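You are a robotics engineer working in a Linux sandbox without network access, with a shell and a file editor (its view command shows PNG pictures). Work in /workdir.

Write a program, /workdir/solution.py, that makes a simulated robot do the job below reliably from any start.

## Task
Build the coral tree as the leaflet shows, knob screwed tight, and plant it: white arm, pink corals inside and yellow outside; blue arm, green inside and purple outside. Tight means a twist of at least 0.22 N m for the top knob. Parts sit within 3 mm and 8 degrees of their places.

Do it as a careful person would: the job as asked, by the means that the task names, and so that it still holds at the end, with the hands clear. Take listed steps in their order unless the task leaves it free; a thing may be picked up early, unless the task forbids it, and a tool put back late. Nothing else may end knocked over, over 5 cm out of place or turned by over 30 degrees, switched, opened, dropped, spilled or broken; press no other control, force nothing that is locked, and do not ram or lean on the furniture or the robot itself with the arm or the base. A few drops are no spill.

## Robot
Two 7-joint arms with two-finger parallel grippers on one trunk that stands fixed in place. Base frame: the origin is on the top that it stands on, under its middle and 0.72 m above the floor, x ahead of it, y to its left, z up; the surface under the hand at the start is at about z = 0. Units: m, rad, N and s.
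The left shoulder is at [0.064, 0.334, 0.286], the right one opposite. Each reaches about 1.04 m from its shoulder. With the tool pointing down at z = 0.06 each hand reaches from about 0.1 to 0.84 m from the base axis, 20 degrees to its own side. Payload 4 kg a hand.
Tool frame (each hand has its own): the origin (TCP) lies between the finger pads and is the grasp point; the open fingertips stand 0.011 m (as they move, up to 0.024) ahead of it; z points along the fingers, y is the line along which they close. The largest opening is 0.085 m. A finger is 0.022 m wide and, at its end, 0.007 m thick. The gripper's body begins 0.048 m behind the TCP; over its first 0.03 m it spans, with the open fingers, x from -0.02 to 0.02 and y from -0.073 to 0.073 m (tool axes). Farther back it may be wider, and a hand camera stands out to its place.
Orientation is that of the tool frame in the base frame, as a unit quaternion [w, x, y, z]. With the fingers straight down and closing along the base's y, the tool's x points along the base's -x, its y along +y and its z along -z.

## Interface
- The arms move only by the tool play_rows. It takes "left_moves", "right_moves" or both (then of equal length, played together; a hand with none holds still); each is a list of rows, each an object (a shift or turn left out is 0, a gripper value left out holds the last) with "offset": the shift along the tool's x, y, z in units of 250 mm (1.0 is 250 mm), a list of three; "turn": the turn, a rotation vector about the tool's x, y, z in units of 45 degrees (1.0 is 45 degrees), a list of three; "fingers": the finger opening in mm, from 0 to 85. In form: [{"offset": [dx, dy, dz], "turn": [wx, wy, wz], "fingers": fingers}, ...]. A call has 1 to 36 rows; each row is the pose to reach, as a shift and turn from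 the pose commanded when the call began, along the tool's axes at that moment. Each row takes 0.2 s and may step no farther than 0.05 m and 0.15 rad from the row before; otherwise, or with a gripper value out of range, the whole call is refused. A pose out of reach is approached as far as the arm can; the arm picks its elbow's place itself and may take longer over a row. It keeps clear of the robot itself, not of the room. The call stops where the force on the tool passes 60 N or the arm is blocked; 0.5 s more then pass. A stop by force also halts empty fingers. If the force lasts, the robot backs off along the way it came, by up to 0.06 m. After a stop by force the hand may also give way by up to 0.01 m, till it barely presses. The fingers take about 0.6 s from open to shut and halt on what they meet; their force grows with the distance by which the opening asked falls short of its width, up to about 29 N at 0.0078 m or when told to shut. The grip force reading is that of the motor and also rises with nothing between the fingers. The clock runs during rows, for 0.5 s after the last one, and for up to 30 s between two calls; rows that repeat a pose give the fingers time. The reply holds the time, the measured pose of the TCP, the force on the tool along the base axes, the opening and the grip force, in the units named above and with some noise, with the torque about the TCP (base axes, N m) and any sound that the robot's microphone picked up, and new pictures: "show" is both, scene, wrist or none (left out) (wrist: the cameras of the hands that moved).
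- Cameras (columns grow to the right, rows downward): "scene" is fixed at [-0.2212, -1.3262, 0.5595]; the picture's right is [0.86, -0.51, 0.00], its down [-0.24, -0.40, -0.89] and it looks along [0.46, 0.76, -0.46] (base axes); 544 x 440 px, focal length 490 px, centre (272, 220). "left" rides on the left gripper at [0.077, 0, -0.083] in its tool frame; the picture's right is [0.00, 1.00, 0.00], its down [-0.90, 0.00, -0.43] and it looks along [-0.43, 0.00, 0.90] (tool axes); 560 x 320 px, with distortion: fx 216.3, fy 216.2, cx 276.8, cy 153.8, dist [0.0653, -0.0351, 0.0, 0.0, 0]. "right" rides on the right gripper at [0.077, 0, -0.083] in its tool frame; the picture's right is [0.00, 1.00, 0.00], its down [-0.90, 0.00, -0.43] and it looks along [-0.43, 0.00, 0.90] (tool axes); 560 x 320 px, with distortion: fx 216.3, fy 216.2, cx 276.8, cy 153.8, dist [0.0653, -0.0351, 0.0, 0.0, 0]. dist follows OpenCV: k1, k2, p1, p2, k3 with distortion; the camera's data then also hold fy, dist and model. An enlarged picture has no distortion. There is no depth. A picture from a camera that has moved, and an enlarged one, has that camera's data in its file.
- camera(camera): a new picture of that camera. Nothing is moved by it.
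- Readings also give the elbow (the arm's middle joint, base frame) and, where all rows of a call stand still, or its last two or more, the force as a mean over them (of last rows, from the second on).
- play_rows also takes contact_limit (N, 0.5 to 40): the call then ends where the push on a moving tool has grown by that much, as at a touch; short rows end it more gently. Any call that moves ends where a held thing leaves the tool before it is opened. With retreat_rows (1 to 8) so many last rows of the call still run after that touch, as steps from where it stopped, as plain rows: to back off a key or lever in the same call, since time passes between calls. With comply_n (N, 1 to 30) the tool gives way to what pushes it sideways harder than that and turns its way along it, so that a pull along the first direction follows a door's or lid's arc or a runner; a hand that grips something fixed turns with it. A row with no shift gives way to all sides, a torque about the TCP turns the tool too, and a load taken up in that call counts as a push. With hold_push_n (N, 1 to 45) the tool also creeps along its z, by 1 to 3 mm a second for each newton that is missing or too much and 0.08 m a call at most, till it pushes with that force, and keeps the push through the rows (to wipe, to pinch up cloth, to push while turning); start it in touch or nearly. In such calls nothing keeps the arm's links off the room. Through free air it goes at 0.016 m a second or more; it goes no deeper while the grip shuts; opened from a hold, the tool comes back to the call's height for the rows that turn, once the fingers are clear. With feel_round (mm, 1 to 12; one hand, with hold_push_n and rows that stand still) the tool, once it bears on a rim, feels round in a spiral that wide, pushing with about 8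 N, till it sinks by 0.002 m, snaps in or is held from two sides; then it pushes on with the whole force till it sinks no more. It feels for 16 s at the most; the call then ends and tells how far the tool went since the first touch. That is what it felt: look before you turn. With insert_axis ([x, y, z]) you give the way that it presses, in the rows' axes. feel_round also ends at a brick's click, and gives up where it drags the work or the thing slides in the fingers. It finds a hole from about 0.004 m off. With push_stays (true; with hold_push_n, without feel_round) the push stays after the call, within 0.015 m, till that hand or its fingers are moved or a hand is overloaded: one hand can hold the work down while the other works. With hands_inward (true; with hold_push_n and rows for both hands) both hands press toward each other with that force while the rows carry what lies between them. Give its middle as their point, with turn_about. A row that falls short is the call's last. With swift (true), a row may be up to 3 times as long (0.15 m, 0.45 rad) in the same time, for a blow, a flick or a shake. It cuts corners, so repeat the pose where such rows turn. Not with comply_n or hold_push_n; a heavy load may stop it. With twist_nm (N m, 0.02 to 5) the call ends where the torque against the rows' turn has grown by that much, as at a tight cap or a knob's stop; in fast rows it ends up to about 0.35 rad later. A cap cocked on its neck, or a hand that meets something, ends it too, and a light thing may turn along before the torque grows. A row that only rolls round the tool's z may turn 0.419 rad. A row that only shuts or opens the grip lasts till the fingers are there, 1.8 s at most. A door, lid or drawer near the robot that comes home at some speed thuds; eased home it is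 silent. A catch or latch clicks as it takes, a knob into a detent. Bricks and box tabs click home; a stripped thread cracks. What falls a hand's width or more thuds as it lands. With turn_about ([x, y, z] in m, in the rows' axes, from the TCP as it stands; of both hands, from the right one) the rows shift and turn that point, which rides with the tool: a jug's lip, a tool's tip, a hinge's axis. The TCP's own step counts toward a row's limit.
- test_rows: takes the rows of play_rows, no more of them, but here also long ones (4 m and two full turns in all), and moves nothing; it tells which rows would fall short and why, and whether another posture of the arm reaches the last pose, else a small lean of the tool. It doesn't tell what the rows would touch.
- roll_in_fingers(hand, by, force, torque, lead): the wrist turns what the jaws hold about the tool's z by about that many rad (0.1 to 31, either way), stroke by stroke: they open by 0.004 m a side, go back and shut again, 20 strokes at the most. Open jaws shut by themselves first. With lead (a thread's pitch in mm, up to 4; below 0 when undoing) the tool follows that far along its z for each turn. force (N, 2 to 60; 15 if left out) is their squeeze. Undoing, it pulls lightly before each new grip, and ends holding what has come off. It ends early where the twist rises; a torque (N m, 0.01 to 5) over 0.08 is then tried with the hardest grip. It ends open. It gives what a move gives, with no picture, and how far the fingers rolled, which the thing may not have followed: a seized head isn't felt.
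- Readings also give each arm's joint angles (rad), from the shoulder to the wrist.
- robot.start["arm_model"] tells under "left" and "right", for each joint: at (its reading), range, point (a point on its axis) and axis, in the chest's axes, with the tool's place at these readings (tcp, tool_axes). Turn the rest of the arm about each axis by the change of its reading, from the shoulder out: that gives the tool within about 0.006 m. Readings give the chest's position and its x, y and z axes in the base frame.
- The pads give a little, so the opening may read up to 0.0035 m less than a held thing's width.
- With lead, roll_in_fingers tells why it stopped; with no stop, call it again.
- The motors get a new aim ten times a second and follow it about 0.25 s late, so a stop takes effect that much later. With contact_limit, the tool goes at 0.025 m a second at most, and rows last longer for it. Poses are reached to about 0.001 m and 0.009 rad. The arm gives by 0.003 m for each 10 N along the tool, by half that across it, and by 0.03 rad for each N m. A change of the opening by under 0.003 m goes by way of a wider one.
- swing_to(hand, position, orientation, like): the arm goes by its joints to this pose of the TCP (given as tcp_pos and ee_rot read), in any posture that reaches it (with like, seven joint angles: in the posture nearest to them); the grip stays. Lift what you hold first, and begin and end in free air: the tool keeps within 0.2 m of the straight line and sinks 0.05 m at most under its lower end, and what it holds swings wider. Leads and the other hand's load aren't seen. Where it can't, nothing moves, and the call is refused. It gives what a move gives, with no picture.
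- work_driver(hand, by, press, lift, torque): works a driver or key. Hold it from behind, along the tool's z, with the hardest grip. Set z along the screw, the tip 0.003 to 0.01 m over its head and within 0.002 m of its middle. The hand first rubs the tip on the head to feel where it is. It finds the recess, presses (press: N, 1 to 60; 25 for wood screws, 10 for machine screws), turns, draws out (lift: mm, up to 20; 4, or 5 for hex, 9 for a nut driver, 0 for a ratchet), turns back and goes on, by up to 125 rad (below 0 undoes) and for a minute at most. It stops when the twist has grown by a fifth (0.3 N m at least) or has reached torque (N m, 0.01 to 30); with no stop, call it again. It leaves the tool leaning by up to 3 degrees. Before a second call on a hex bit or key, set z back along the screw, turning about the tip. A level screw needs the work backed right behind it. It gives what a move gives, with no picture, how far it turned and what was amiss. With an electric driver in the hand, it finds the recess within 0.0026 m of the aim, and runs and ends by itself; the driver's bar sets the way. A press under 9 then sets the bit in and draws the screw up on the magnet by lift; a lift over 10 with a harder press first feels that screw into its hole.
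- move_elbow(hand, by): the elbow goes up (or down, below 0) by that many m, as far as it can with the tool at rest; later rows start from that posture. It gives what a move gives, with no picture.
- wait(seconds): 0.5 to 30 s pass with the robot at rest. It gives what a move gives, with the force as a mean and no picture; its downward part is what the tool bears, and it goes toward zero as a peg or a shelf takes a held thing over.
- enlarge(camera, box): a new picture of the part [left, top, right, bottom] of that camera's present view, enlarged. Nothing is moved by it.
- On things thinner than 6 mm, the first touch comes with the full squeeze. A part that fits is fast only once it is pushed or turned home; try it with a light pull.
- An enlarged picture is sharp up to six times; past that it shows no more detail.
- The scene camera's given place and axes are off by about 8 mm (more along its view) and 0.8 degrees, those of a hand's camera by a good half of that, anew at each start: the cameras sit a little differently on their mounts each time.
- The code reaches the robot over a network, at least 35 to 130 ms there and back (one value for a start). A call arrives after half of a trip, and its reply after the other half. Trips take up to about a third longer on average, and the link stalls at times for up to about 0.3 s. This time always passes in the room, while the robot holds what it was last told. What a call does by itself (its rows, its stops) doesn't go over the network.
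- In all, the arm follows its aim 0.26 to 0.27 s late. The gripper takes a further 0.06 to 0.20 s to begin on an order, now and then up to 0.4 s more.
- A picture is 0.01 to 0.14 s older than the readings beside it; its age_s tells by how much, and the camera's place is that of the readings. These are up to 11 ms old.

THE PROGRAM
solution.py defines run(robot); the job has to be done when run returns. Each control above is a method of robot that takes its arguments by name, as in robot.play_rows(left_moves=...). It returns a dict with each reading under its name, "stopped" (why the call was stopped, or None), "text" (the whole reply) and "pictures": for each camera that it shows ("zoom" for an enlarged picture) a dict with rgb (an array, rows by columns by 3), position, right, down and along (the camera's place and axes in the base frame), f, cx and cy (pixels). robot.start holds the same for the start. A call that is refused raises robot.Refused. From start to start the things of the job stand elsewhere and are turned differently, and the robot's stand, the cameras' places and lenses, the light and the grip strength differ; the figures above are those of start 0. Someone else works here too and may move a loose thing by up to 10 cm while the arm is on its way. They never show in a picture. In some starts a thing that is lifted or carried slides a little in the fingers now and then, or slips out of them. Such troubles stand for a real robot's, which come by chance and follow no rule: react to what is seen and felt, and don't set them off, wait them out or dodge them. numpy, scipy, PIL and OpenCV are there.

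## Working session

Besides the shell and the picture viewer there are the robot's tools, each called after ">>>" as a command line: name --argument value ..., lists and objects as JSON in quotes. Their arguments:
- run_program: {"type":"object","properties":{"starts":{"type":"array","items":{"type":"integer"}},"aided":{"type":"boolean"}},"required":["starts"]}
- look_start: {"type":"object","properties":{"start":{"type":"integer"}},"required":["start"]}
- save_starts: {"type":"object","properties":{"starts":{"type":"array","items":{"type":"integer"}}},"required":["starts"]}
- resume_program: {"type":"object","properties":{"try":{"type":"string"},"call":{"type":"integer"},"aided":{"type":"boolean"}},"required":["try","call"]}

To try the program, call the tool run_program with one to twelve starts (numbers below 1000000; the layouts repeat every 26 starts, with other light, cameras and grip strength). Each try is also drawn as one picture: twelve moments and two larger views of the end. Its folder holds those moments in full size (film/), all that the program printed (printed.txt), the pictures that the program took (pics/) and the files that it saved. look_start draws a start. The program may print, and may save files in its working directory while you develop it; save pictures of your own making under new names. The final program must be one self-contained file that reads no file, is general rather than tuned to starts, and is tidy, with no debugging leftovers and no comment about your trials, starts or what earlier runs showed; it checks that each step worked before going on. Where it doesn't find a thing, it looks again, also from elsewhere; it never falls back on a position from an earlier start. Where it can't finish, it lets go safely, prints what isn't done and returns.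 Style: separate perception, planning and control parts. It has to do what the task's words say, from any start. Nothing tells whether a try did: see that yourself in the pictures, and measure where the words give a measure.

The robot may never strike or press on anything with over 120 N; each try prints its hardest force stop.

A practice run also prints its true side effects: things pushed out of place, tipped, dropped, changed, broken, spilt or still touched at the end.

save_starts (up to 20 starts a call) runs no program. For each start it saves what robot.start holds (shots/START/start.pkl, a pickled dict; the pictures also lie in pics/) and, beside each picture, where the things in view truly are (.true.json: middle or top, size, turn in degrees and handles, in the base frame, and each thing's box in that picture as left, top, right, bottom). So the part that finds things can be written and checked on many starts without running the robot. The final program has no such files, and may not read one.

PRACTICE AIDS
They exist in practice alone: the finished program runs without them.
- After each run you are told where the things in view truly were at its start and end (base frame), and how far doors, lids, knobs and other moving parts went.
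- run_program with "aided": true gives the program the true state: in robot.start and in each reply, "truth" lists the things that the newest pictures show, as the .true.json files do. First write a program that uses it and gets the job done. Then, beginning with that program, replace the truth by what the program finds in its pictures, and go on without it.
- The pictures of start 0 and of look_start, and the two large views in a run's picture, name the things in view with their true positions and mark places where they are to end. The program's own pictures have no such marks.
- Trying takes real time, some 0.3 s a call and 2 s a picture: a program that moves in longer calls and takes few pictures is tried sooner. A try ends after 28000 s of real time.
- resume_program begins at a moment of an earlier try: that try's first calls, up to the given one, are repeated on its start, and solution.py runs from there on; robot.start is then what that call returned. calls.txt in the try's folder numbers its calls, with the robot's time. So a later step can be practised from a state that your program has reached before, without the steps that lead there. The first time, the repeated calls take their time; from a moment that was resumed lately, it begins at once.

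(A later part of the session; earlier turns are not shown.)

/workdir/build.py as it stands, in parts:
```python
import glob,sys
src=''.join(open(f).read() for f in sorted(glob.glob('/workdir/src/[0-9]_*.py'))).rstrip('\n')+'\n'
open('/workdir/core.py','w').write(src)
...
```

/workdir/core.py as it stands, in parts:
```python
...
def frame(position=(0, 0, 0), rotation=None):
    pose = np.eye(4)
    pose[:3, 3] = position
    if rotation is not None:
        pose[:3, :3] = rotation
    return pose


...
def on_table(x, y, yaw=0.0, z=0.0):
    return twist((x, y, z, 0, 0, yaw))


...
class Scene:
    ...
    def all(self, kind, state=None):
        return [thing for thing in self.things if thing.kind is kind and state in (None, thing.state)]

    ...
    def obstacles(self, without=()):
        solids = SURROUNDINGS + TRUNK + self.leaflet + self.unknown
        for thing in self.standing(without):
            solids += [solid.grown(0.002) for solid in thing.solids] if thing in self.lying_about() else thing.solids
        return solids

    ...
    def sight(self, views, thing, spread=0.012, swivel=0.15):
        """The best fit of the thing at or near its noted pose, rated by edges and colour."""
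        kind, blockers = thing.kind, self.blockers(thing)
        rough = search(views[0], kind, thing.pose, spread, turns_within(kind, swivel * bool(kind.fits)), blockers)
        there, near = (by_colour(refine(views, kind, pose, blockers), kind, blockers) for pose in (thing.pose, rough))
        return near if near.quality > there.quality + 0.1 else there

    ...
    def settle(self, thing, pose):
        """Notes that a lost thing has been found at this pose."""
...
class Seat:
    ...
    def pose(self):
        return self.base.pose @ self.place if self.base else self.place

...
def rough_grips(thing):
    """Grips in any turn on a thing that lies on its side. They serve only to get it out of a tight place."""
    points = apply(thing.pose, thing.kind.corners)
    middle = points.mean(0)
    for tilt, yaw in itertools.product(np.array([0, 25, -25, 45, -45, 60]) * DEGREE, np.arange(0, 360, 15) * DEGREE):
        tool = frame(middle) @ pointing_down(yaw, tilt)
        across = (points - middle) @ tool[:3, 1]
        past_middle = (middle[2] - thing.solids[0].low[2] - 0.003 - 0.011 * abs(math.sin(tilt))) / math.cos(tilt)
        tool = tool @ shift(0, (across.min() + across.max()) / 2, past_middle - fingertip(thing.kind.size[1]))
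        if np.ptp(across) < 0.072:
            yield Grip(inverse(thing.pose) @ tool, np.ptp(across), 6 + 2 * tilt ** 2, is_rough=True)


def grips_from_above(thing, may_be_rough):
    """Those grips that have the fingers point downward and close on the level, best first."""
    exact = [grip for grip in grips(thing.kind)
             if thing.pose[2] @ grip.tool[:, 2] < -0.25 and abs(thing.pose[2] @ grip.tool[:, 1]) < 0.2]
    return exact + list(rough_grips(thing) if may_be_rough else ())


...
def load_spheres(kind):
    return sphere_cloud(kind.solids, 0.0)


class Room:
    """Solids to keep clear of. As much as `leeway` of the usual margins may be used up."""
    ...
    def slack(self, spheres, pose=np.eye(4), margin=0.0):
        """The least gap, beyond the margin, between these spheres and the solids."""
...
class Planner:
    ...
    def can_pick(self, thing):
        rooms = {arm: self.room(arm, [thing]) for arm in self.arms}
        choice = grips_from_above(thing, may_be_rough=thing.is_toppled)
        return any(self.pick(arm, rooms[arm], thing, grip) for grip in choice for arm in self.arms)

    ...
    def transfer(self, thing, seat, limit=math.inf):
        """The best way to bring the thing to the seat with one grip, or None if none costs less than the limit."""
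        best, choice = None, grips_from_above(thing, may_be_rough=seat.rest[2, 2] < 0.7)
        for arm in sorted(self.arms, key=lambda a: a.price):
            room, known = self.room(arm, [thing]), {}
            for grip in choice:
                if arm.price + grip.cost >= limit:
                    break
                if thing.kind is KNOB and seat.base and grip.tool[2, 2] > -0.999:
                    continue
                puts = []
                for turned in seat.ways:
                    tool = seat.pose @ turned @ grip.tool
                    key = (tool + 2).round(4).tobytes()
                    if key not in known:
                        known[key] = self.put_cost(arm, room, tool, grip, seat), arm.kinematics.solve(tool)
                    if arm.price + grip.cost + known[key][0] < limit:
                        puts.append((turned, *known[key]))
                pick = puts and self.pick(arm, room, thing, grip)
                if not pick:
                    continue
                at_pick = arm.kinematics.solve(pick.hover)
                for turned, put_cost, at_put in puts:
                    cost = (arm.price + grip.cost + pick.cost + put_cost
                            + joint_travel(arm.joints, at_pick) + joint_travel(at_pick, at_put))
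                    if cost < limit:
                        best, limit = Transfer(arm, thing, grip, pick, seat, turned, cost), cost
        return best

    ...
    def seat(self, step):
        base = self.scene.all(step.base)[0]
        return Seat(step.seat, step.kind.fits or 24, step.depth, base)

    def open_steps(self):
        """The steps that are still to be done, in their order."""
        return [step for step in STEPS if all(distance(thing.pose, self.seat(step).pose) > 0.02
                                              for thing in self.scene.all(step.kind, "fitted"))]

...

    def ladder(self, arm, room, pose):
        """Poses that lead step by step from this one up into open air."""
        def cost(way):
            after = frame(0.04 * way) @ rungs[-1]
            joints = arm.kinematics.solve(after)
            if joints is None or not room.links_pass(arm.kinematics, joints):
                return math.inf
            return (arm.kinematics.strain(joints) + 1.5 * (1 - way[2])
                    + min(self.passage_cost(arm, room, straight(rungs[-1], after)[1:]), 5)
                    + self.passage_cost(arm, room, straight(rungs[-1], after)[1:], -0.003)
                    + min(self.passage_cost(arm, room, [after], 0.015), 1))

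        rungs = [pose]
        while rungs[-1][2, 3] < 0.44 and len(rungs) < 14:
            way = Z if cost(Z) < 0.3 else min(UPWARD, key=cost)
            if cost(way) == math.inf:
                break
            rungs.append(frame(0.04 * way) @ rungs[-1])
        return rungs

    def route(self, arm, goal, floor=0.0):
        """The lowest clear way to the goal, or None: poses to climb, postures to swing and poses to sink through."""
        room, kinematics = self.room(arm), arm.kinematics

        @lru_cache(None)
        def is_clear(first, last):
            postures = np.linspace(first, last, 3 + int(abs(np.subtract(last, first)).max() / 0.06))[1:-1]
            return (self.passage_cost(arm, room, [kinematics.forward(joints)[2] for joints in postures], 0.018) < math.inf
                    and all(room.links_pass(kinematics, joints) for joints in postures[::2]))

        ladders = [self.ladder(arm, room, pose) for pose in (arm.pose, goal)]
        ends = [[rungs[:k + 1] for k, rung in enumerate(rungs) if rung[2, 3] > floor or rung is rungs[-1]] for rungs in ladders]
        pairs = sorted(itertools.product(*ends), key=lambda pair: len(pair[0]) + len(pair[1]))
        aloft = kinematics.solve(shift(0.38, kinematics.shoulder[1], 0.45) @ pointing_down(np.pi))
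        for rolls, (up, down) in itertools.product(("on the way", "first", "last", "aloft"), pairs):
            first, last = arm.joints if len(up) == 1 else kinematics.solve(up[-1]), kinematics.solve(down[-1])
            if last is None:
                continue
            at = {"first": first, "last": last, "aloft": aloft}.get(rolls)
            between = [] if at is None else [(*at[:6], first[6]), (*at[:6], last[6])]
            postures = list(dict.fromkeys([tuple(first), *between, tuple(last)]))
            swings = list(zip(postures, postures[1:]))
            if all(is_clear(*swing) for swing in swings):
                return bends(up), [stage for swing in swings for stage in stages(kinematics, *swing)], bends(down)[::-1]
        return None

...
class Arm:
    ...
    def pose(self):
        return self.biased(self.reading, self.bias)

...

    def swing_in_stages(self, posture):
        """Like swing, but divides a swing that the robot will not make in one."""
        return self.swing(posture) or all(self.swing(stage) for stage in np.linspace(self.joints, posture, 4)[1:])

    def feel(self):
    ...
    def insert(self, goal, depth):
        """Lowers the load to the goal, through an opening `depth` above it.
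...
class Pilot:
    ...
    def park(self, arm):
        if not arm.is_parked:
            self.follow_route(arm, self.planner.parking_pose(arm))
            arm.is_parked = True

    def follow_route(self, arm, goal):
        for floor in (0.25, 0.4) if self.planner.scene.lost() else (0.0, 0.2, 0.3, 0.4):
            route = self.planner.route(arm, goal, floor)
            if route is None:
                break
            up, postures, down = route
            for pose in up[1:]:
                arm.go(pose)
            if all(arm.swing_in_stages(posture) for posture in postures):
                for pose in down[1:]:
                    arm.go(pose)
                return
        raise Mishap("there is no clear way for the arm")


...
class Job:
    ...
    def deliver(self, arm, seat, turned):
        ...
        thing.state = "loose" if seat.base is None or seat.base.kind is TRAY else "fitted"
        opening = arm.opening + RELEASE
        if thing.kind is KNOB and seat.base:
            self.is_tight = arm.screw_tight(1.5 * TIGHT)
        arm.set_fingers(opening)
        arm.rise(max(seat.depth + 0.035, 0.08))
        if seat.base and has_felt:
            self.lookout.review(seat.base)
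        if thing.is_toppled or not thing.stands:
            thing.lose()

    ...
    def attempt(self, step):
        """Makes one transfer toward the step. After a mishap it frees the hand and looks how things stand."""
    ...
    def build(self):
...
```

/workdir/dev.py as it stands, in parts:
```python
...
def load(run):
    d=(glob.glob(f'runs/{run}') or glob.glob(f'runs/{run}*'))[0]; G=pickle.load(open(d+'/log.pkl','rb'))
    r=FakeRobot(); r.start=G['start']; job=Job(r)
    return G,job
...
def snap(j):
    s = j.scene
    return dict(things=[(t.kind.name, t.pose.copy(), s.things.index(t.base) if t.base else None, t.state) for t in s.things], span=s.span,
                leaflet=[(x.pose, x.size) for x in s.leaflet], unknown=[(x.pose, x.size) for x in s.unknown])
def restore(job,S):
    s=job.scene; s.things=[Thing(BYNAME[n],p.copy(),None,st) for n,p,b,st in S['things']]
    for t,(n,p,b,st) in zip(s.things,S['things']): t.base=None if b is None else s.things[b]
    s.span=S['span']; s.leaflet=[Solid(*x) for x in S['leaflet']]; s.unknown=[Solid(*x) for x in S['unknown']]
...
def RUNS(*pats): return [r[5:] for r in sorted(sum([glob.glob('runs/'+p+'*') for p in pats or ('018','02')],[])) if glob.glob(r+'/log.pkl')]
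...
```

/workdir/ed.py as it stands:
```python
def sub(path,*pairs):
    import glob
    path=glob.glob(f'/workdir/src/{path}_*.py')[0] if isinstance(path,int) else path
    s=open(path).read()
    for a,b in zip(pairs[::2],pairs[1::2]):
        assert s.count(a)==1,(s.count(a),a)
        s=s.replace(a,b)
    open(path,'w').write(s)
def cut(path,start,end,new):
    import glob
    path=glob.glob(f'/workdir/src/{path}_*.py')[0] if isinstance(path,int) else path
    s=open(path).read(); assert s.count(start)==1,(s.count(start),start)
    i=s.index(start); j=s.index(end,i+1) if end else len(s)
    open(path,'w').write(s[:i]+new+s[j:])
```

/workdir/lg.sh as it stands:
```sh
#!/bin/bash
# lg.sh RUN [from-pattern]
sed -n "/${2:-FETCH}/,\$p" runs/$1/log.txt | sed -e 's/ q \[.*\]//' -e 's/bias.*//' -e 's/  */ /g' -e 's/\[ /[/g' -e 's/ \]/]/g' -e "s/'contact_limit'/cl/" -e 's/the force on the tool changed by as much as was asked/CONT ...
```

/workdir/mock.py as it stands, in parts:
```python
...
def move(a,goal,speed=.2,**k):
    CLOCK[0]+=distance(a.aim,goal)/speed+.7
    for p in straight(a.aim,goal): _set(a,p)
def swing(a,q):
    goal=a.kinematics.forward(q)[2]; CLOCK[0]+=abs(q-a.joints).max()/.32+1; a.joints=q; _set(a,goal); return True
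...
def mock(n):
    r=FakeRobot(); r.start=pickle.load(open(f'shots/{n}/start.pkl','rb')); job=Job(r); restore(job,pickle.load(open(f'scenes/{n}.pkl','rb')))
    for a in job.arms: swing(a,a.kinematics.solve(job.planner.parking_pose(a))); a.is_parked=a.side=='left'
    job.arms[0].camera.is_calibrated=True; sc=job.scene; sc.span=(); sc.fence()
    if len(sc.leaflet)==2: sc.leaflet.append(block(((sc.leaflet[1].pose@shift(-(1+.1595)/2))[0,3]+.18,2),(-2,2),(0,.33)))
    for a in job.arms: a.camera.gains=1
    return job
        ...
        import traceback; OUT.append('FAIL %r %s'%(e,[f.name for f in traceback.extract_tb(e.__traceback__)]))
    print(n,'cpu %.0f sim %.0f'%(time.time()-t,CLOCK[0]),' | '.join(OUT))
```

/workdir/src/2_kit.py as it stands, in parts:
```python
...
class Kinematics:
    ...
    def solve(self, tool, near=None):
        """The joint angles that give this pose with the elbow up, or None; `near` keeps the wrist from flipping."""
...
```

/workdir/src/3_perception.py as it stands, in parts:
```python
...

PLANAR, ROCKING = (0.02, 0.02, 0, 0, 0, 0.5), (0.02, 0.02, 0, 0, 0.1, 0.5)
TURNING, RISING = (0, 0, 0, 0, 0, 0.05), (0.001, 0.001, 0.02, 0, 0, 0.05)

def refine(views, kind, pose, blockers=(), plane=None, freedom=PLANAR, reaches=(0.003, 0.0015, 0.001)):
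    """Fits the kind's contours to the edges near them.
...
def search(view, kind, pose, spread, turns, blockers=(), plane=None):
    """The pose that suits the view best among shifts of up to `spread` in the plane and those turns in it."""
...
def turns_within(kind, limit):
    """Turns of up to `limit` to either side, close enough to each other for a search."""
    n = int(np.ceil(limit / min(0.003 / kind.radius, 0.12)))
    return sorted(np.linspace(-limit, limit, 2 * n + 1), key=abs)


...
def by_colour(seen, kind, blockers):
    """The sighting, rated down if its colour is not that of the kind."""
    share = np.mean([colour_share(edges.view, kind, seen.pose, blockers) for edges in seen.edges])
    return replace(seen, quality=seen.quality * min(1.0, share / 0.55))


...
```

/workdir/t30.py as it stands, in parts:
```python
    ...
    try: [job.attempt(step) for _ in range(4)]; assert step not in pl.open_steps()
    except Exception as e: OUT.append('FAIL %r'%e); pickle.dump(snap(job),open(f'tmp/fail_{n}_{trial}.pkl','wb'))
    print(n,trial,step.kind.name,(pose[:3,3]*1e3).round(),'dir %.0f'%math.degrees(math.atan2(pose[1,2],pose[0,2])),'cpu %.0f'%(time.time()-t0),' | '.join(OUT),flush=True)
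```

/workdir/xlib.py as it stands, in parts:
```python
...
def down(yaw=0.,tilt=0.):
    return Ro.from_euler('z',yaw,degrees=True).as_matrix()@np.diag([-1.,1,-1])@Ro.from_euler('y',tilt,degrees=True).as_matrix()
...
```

```bash
cd /workdir && rm -rf tmp/src_026 && cp -r src tmp/src_026 && cat > /tmp/e.py <<'EOF'
import sys; sys.path.insert(0,'/workdir')
from ed import *
sub(6,'''    def swing_in_stages(self, posture):
        """Like swing, but divides a swing that the robot will not make in one."""
        return self.swing(posture) or all(self.swing(stage) for stage in np.linspace(self.joints, posture, 4)[1:])
''','''    def swing_in_stages(self, first, last):
        """Like swing, but halves a swing that the robot will not make in one."""
        middle = (first + last) / 2
        return self.swing(last) or (abs(last - first).max() > 0.3
                                    and self.swing_in_stages(first, middle) and self.swing_in_stages(middle, last))
''')
sub(7,'arm.swing_in_stages(posture) for','arm.swing_in_stages(arm.joints, posture) for',
'if thing.is_toppled or not thing.stands:','if arm.grip.is_rough or thing.is_toppled or not thing.stands:')
sub(5,'''"""Grips in any turn on a thing that lies on its side. They serve only to get it out of a tight place."""''','''"""Grips in any turn, square or askew. They serve only to get a thing out of a tight place."""''',
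'''grips_from_above(thing, may_be_rough=thing.is_toppled)''','''grips_from_above(thing, may_be_rough=True)''',
'''        best, choice = None, grips_from_above(thing, may_be_rough=seat.rest[2, 2] < 0.7)
''','''        stays_as_it_lies = seat.base is None and thing.is_toppled == (seat.rest[2, 2] < 0.7)
        best, choice = None, grips_from_above(thing, may_be_rough=stays_as_it_lies)
''')
EOF
python /tmp/e.py && python build.py logx.py && cat > mks2.py <<'EOF'
from dev import *
for run in RUNS('017','018','020','023','026'):
    n=int(run.split('start')[1])%26
    G,job=load(run)
    if not G['events']: continue
    S=G['events'][0][1]
    if len(S['things'])==19: pickle.dump(S,open(f'scenes/{n}.pkl','wb'))
    else: print('skip',run)
EOF
python mks2.py; ls scenes | wc -l; time python mock.py 18
```

```text
26
18 cpu 23 sim 552 bal:r t-30 o0 g11 c1.8 | bal*RELAY:r t-45 o16 g8 c11.9 | bal:r t-0 o-0 g11 c2.0 | lon:r t-48 o-12 g11 c1.6 | whi:r t-22 o-50 g11 c1.5 | lon:r t-48 o-12 g11 c1.1 | blu:r t-12 o-33 g11 c1.1 | sho:r t-0 o0 g11 c0.9 | num:r t-0 o-0 g11 c0.4 | top:r t-0 o0 g11 c0.4 | pin:r t-12 o2 g11 c1.5 | pin:l t-22 o3 g11 c4.7 | yel:r t-0 o0 g11 c1.8 | yel:l t-12 o-0 g11 c2.7 | gre:r t-12 o2 g11 c2.2 | gre:r t-22 o3 g11 c2.7 | pur:r t-12 o2 g11 c0.6 | pur:r t-22 o3 g11 c1.1
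real	0m23.815s
user	0m23.925s
sys	0m0.040s
```

```bash
cd /workdir && cat > t41.py <<'EOF'
from mock import *
import mock as M
rng=np.random.default_rng(int(sys.argv[1])); N=int(sys.argv[2])
f0=Job.fetch; SN=[]
def fetch(j,p):
    SN.append((snap(j),j.scene.things.index(p.thing))); return f0(j,p)
for n in sys.argv[3:]:
  job=mock(n); sc=job.scene; SN.clear(); OUT.clear(); Job.fetch=fetch; t0=time.time()
  for t in sc.things:
    if not t.base: sc.move(t,t.pose@on_table(*rng.normal(size=2)*.0008,rng.normal()*.006))
  try:
    job.lookout.survey=lambda:None; job.build(); [job.pilot.park(a) for a in job.arms]; assert not job.planner.open_steps()
  except Exception as e: OUT.append('FAIL %r'%e)
  print(n,'full cpu %.0f'%(time.time()-t0),' | '.join(o for o in OUT if 'FAIL' in o or float(o.split(' c')[-1])>4.5),flush=True)
  Job.fetch=f0; S=[s for s in SN if 'coral' not in s[0]['things'][s[1]][0]]
  for trial in range(N):
    s,k=S[rng.integers(len(S))]; job=mock(n); restore(job,s); sc=job.scene; t=sc.things[k]
    room=Room(sc.obstacles([t])[1:]+sc.fixtures,0)
    for _ in range(200):
        a=rng.uniform(0,6.28); pose=frame(rng.uniform(.06,.1)*np.array([np.cos(a),np.sin(a),0]))@t.pose
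        if Room([x for x in sc.obstacles([t])[1:] if x not in sc.unknown]+sc.fixtures,0).slack(load_spheres(t.kind),pose)>.003: break
    else: continue
    sc.settle(t,pose); OUT.clear(); t0=time.time(); before=snap(job)
    try:
        while t.state!='fitted':
            job.attempt(job.planner.open_steps()[0]); assert len(OUT)<14
    except Exception as e: OUT.append('FAIL %r'%e); pickle.dump(before,open(f'tmp/fail_{n}_{trial}.pkl','wb'))
    print(n,trial,t.kind.name,(pose[:2,3]*1e3).round(),'cpu %.0f'%(time.time()-t0),' | '.join(OUT),flush=True)
EOF
export OMP_NUM_THREADS=1 OPENBLAS_NUM_THREADS=1
nohup python t41.py 1 12 $(seq 0 12) > /tmp/m1.txt 2>&1 &
nohup python t41.py 2 12 $(seq 13 25) > /tmp/m2.txt 2>&1 &
sleep 570; wc -l /tmp/m[12].txt; grep -h -E "FAIL|full" /tmp/m[12].txt
```

```text
  109 /tmp/m1.txt
  110 /tmp/m2.txt
  219 total
0 full cpu 30 bal*RELAY:r t-30 o6 g7 c8.6
1 full cpu 18 
2 full cpu 11 bal*RELAY:l t-12 o-2 g11 c8.3
3 full cpu 16 
4 full cpu 21 
5 full cpu 38 
6 full cpu 12 
7 full cpu 21 bal*RELAY:r t-30 o-6 g11 c7.0
8 full cpu 49 
13 full cpu 32 bal*RELAY:r t-30 o-6 g11 c5.2 | pin:l t-22 o3 g11 c5.6
13 3 top knob [ 224. -373.] cpu 11 top*RELAY:l t48 o-4 g11 c4.7 | FAIL AssertionError(('unreachable', '[ 234.  -363.8  126.6] yaw -76.7 lean 132.0', array([ 1.32,  0.78,  0.  ,  1.71, -3.07,  0.19,  3.08])))
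14 full cpu 13 
15 full cpu 17 
16 full cpu 100 bal*RELAY:r t-30 o-6 g11 c8.7 | bal*RELAY:r t-30 o-6 g11 c5.7
17 full cpu 11 
18 full cpu 24 bal*RELAY:r t-45 o16 g8 c11.7 | pin:l t-22 o3 g11 c4.7
19 full cpu 45 
20 full cpu 11 
21 full cpu 29 
```

```bash
cd /workdir && ./lg.sh 026_start104 "FETCH top" 200 | head -40; sleep 300; wc -l /tmp/m[12].txt; grep -h -E "FAIL|full" /tmp/m[12].txt | tail -22; cat /tmp/m[12].txt | awk '{for(i=1;i<=NF;i++) if($i=="cpu" && $(i+1)>25) print}' | grep -v full
```

```text
 561.0 FETCH top knob right tilt -22 off 2 gap 11 cost 2.35 (pick 1.02) from [230.8 -301.1 0.] yaw 0.4 lean 0.0 to [460. -230.1 0.] yaw 45.0 lean 0.0
 570.5 play 1 #249 r [292.1 -520.2 266.1] yaw -14.4 lean 168.2 err [0.3 0.3 -0.3] F [-0.6 -0.1 -0.3] M [0.01 -0.04 0.] op 58.7 
 574.1 swing #250 r [232.4 -298.1 112.3] yaw 60.6 lean 158.0 err [0. 0.2 -0.1] F [-0.2 0.3 0.2] M [-0.03 -0.01 0.03] op 58.7 
 574.1 pic 47 attempt/_fetch/fetch 
 574.1 seen top knob sight1 q 0.90 sight 1.00 col 0.99 d [-0.19 -0.68 0.] tool [-0.64 0.17 0.26] rot [-3.38 -0.02 -8.37]
 574.1 !! fetch Mishap('the top knob is not where it was')
 584.2 swing #252 r [248.1 -271.6 177.1] yaw -119.8 lean 155.0 err [0.2 0. -0.4] F [1. -0.6 0.5] M [-0.01 0.03 -0.01] op 58.7 
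 584.2 pic 48 eview/inspect/glance/look_at 
 600.2 swing #254 r [291.3 -336.2 169.5] yaw 89.7 lean 155.1 err [0.2 0.3 -0.6] F [-0.6 0.1 0.2] M [-0.03 0.01 0.01] op 58.7 
 600.2 pic 49 eview/inspect/glance/look_at 
 600.2 seen top knob sight2 q 0.91 sight 1.00 col 1.00 d [0.36 0.2 0.] tool [-0.32 -0.21 -0.15] rot [-1.94 -0. 4.17]
 600.2 seen tray sight1 q 0.82 sight 0.59 col 0.99 d [1.32 -1.99 0.] tool [-1.8 1.33 -0.84] rot [0.05 -0. -0.12]
 600.2 lacks yellow coral False (array([[0. , 0. , 0.52, 0.]]), array([0.38]))
 600.2 lacks purple coral False (array([[0. , 0. , 0. , 0.84]]), array([0.65]))
 600.2 lacks pink coral False (array([[0., 0., 0., 0.]]), array([0.]))
 600.2 lacks green coral False (array([[0., 1., 0., 0.]]), array([1.26]))
 600.2 lacks yellow coral False (array([[0. , 0. , 0.43, 0.]]), array([0.54]))
 600.2 lacks pink coral False (array([[0.8, 0. , 0. , 0.]]), array([0.34]))
 600.2 reviewed [('stand', '[289. -519.7 0.] yaw 90.5'), ('blue arm', '[289. -519.7 124.] yaw -179.5'), ('white arm', '[289. -519.7 62.] yaw -89.5'), ('tray', '[272. -181.2 0.] yaw 166.8')]
 600.2 FETCH top knob left tilt 12 off -0 gap 11 cost 2.37 (pick 0.00) from [230.9 -301.6 0.] yaw 4.8 lean 0.0 to [460. -230.1 0.] yaw 30.0 lean 0.0
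 609.5 play 1 #256 l [178.4 583.8 450.1] yaw 65.2 lean 179.8 err [0.1 0. 0.1] F [0.2 0.6 -0.6] M [0.01 -0.02 -0.01] op 57.4 
 617.4 swing #257 r [177.6 -583.6 449.7] yaw -65.1 lean 179.8 err [-0.6 0.2 -0.3] F [0. 0.1 -0.5] M [0.03 0. 0.02] op 58.7 
 621.2 swing #258 l [537.5 287.8 390.4] yaw -2.5 lean 174.0 err [0.5 -0.6 -0.] F [0.8 -0.9 0.] M [0.02 0.01 -0.01] op 57.4 
 625.0 swing #259 l [229.9 -300. 271.1] yaw -70.3 lean 168.2 err [-0.4 -0.1 -0.6] F [-0.6 -0.5 0.2] M [0. 0.01 -0.04] op 57.4 
 626.6 play 5 #260 l [230.8 -300.4 111.1] yaw -70.1 lean 168.3 err [0.5 -0.4 -0.7] F [0.9 0.2 0.1] M [-0.02 -0.01 0.03] op 57.4 
 626.6 pic 50 attempt/_fetch/fetch 
 626.6 seen top knob sight1 q 0.94 sight 1.00 col 0.99 d [-0.45 1.38 0.] tool [-1.42 -0.04 -0.3] rot [-1.05 -0. 4.99]
 627.6 play 2 #262 l [230.2 -299.4 112.1] yaw -75.3 lean 168.1 err [0.1 -0.9 0.3] F [0.2 -1.1 -0.7] M [0. -0.02 0.] op 57.4 
 631.6 play 17 {cl: 5} #263 l [230.5 -298.5 32.3] yaw -75.3 lean 168.1 err [0.4 0. 0.5] F [0.2 0.6 -0.3] M [0.01 -0.03 0.] op 57.4 
 631.6 pic 51 attempt/_fetch/fetch 
 631.6 seen top knob is_at_hand q 0.93 sight 1.00 col 1.00 d [-0.05 0.49 0.] tool [-0.47 -0.07 -0.1] rot [0.34 -0. -1.64]
 633.4 play 1 #265 l [230.3 -297.8 32.2] yaw -75.3 lean 168.2 err [0.3 0. 0.8] F [0.3 -0.2 0.1] M [-0.01 0. -0.01] op 35.6 
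 634.8 play 4 #266 l [230. -298.9 52.4] yaw -75.3 lean 168.2 err [0. -0.4 0.6] F [0.6 0.4 -0.4] M [-0.03 0. -0.01] op 35.6 
 635.9 play 3 #267 l [230.5 -299.3 111.1] yaw -75.3 lean 168.2 err [0.5 -0.8 -0.7] F [0.2 -0.5 -0.5] M [0. 0.04 0.02] op 35.6 
 637.7 swing #268 l [458.7 -228.2 92.4] yaw -44.8 lean 167.9 err [0.4 0.1 0.2] F [0.5 0.7 -0.6] M [-0.03 0.04 0.03] op 35.6 
 637.7 pic 52 attempt/deliver/check_aim 
 638.8 play 2 #270 l [458.2 -228.5 92.4] yaw -45.0 lean 168.1 err [-0.2 -0.1 0.3] F [0.2 -0.4 -1.1] M [0.01 0. -0.01] op 35.6 
 641.4 play 10 {cl: 8} #271 l [458.3 -228.4 43.9] yaw -45.0 lean 168.2 err [-0.1 -0. -0.2] F [0.4 0.4 0.1] M [0. 0.03 -0.02] op 35.6 
 643.1 play 6 {cl: 8} #272 l [458.1 -229.3 32.7] yaw -45.0 lean 168.1 err [-0.3 -0.9 0.3] F [-0.9 -0.2 -0.7] M [-0.01 -0.02 0.] op 35.6 
 644.1 play 1 #273 l [458. -228.8 33.] yaw -45.0 lean 168.1 err [-0.4 -0.4 0.6] F [0.4 -0.6 -0.8] M [0.02 -0.01 0.01] op 47.8 
  169 /tmp/m1.txt
  169 /tmp/m2.txt
  338 total
8 full cpu 49 
8 6 long collar [  8. -94.] cpu 9 lon*RELAY:l t-22 o-0 g11 c5.1 | lon:l t48 o0 g11 c1.9 | FAIL AssertionError(('unreachable', '[360.  -60.4  46. ] yaw -90.0 lean 132.0', array([ 0.49,  0.84,  0.  ,  2.22, -1.99,  0.8 ,  3.04])))
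8 7 long collar [271. 284.] cpu 33 lon:r t-48 o12 g11 c2.1 | sho*RELAY:r t-12 o-0 g11 c2.0 | top*RELAY:r t-0 o-0 g11 c0.8 | whi:r t-22 o50 g11 c1.5 | lon*RELAY:r t-0 o-0 g11 c2.8 | lon:r t48 o12 g11 c1.9 | FAIL AssertionError(('unreachable', '[360.   34.8  46. ] yaw 90.0 lean 132.0', array([ 0.42,  0.84, -0.  ,  2.25, -1.95,  0.82,  3.08])))
9 full cpu 39 pin*RELAY:l t-0 o0 g11 c5.5
10 full cpu 9 
11 full cpu 24 
11 4 long collar [ 546. -461.] cpu 0 lon:r t48 o0 g11 c1.9 | FAIL AssertionError(('unreachable', '[ 534.4 -463.9   62. ] yaw 15.0 lean 132.0', array([-0.65,  0.79, -0.  ,  2.29, -2.18,  0.8 ,  3.07])))
12 full cpu 20 
13 full cpu 32 bal*RELAY:r t-30 o-6 g11 c5.2 | pin:l t-22 o3 g11 c5.6
13 3 top knob [ 224. -373.] cpu 11 top*RELAY:l t48 o-4 g11 c4.7 | FAIL AssertionError(('unreachable', '[ 234.  -363.8  126.6] yaw -76.7 lean 132.0', array([ 1.32,  0.78,  0.  ,  1.71, -3.07,  0.19,  3.08])))
14 full cpu 13 
15 full cpu 17 
16 full cpu 100 bal*RELAY:r t-30 o-6 g11 c8.7 | bal*RELAY:r t-30 o-6 g11 c5.7
17 full cpu 11 
18 full cpu 24 bal*RELAY:r t-45 o16 g8 c11.7 | pin:l t-22 o3 g11 c4.7
19 full cpu 45 
20 full cpu 11 
21 full cpu 29 
22 full cpu 30 bal*RELAY:r t-30 o-6 g11 c5.5
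23 full cpu 33 bal*RELAY:r t-30 o6 g11 c5.2 | pin*RELAY:l t-0 o0 g11 c4.6
24 full cpu 26 bal*RELAY:r t-30 o-6 g11 c4.8
25 full cpu 28 bal*RELAY:r t-30 o-6 g11 c4.8
8 2 long collar [290. 184.] cpu 40 lon:r t-48 o12 g11 c2.1 | sho*RELAY:r t-12 o-0 g11 c2.0 | top*RELAY:r t-0 o-0 g11 c1.4 | whi:r t-22 o50 g11 c1.5 | lon*RELAY:r t-12 o0 g11 c2.3 | lon:r t48 o12 g11 c1.6
8 3 long collar [282. 195.] cpu 36 lon:r t-48 o12 g11 c2.1 | sho*RELAY:r t-12 o-0 g11 c2.0 | lon*RELAY:r t-0 o0 g11 c2.3 | top*RELAY:r t-12 o2 g11 c1.1 | whi:r t-22 o50 g11 c1.6 | lon:r t-48 o12 g11 c1.5
8 4 long collar [128.  39.] cpu 49 lon:r t-48 o12 g11 c2.1 | sho*RELAY:r t-12 o-0 g11 c2.0 | top*RELAY:r t-0 o-0 g11 c0.8 | whi:r t-22 o50 g11 c1.5 | lon*RELAY:r t12 o2 g11 c3.6 | lon:r t48 o-0 g11 c2.3
8 7 long collar [271. 284.] cpu 33 lon:r t-48 o12 g11 c2.1 | sho*RELAY:r t-12 o-0 g11 c2.0 | top*RELAY:r t-0 o-0 g11 c0.8 | whi:r t-22 o50 g11 c1.5 | lon*RELAY:r t-0 o-0 g11 c2.8 | lon:r t48 o12 g11 c1.9 | FAIL AssertionError(('unreachable', '[360.   34.8  46. ] yaw 90.0 lean 132.0', array([ 0.42,  0.84, -0.  ,  2.25, -1.95,  0.82,  3.08])))
16 3 long collar [ 212. -666.] cpu 79 lon:r t-48 o-12 g11 c1.8 | top*RELAY:r t-22 o3 g11 c1.5 | whi:r t-22 o50 g11 c1.6 | lon:r t-48 o-12 g11 c1.3
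```

```bash
cd /workdir && cat > /tmp/e.py <<'EOF'
import sys; sys.path.insert(0,'/workdir')
from ed import *
sub(5,'''    def ladder(self, arm, room, pose):
        """Poses that lead step by step from this one up into open air."""
        def cost(way):
            after = frame(0.04 * way) @ rungs[-1]
            joints = arm.kinematics.solve(after)
''','''    def climbs(self, arm, room, pose, posture, floor):
        """Ways up from this pose to open air above the floor, each as its poses and the posture at its top."""
        def cost(way):
            after = frame(0.04 * way) @ rungs[-1]
            joints = arm.kinematics.solve(after, postures[-1])
''','''        rungs = [pose]
''','''        rungs, postures = [pose], [posture]
''','''            rungs.append(frame(0.04 * way) @ rungs[-1])
        return rungs
''','''            rungs.append(frame(0.04 * way) @ rungs[-1])
            postures.append(arm.kinematics.solve(rungs[-1], postures[-1]))
        return [(rungs[:k + 1], postures[k]) for k, rung in enumerate(rungs)
                if posture is not None and (rung[2, 3] > floor or rung is rungs[-1])]
''','''        ladders = [self.ladder(arm, room, pose) for pose in (arm.pose, goal)]
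        ends = [[rungs[:k + 1] for k, rung in enumerate(rungs) if rung[2, 3] > floor or rung is rungs[-1]] for rungs in ladders]
        pairs = sorted(itertools.product(*ends), key=lambda pair: len(pair[0]) + len(pair[1]))
''','''        ends = [self.climbs(arm, room, *end, floor) for end in ((arm.pose, arm.joints), (goal, kinematics.solve(goal)))]
        pairs = sorted(itertools.product(*ends), key=lambda pair: sum(len(poses) for poses, _ in pair))
''','''        for rolls, (up, down) in itertools.product(("on the way", "first", "last", "aloft"), pairs):
            first, last = arm.joints if len(up) == 1 else kinematics.solve(up[-1]), kinematics.solve(down[-1])
            if last is None:
                continue
''','''        for rolls, ((up, first), (down, last)) in itertools.product(("on the way", "first", "last", "aloft"), pairs):
''')
sub(3,'''PLANAR, ROCKING = (0.02, 0.02, 0, 0, 0, 0.5), (0.02, 0.02, 0, 0, 0.1, 0.5)
''','''SLIDING, PLANAR, ROCKING = (0.02, 0.02, 0, 0, 0, 0), (0.02, 0.02, 0, 0, 0, 0.5), (0.02, 0.02, 0, 0, 0.1, 0.5)
''')
sub(4,'''        rough = search(views[0], kind, thing.pose, spread, turns_within(kind, swivel * bool(kind.fits)), blockers)
        there, near = (by_colour(refine(views, kind, pose, blockers), kind, blockers) for pose in (thing.pose, rough))
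''','''        freedom = PLANAR if kind.fits or thing.is_toppled else SLIDING
        rough = search(views[0], kind, thing.pose, spread, turns_within(kind, swivel * bool(kind.fits)), blockers)
        there, near = (by_colour(refine(views, kind, pose, blockers, None, freedom), kind, blockers)
                       for pose in (thing.pose, rough))
''')
EOF
python /tmp/e.py && python build.py logx.py && cat > t42.py <<'EOF'
from mock import *
for f in sys.argv[1:]:
    job=mock(f.split('_')[0]); restore(job,pickle.load(open(f'tmp/fail_{f}.pkl','rb'))); OUT.clear(); t0=time.time()
    try:
        job.lookout.survey=lambda:None; job.build(); [job.pilot.park(a) for a in job.arms]; assert not job.planner.open_steps()
    except Exception as e:
        import traceback; OUT.append('FAIL %r %s'%(e,[f.name for f in traceback.extract_tb(e.__traceback__)]))
    print(f,'cpu %.0f'%(time.time()-t0),' | '.join(o for o in OUT if 'FAIL' in o or 'RELAY' in o),flush=True)
EOF
export OMP_NUM_THREADS=1 OPENBLAS_NUM_THREADS=1; python t42.py 8_6 11_4 & python t42.py 8_7 13_3; wait
```

```text
8_6 cpu 25 lon*RELAY:l t-22 o-0 g11 c5.1 | pur*RELAY:r t-22 o2 g11 c3.6
11_4 cpu 7 
8_7 cpu 50 sho*RELAY:r t-12 o-0 g11 c2.0 | top*RELAY:r t-0 o-0 g11 c0.8 | lon*RELAY:r t-0 o-0 g11 c2.8 | pur*RELAY:r t-22 o2 g11 c3.6
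13_3 cpu 11 top*RELAY:l t48 o-4 g11 c4.7 | FAIL AssertionError(('unreachable', '[ 234.  -363.8  126.6] yaw -76.7 lean 132.0', array([ 1.32,  0.78,  0.  ,  1.71, -3.07,  0.19,  3.08]))) ['<module>', 'build', 'carry_out', 'attempt', 'fetch', 'fetch', 'travel', 'follow_route', 'go', 'move', '_set']
```

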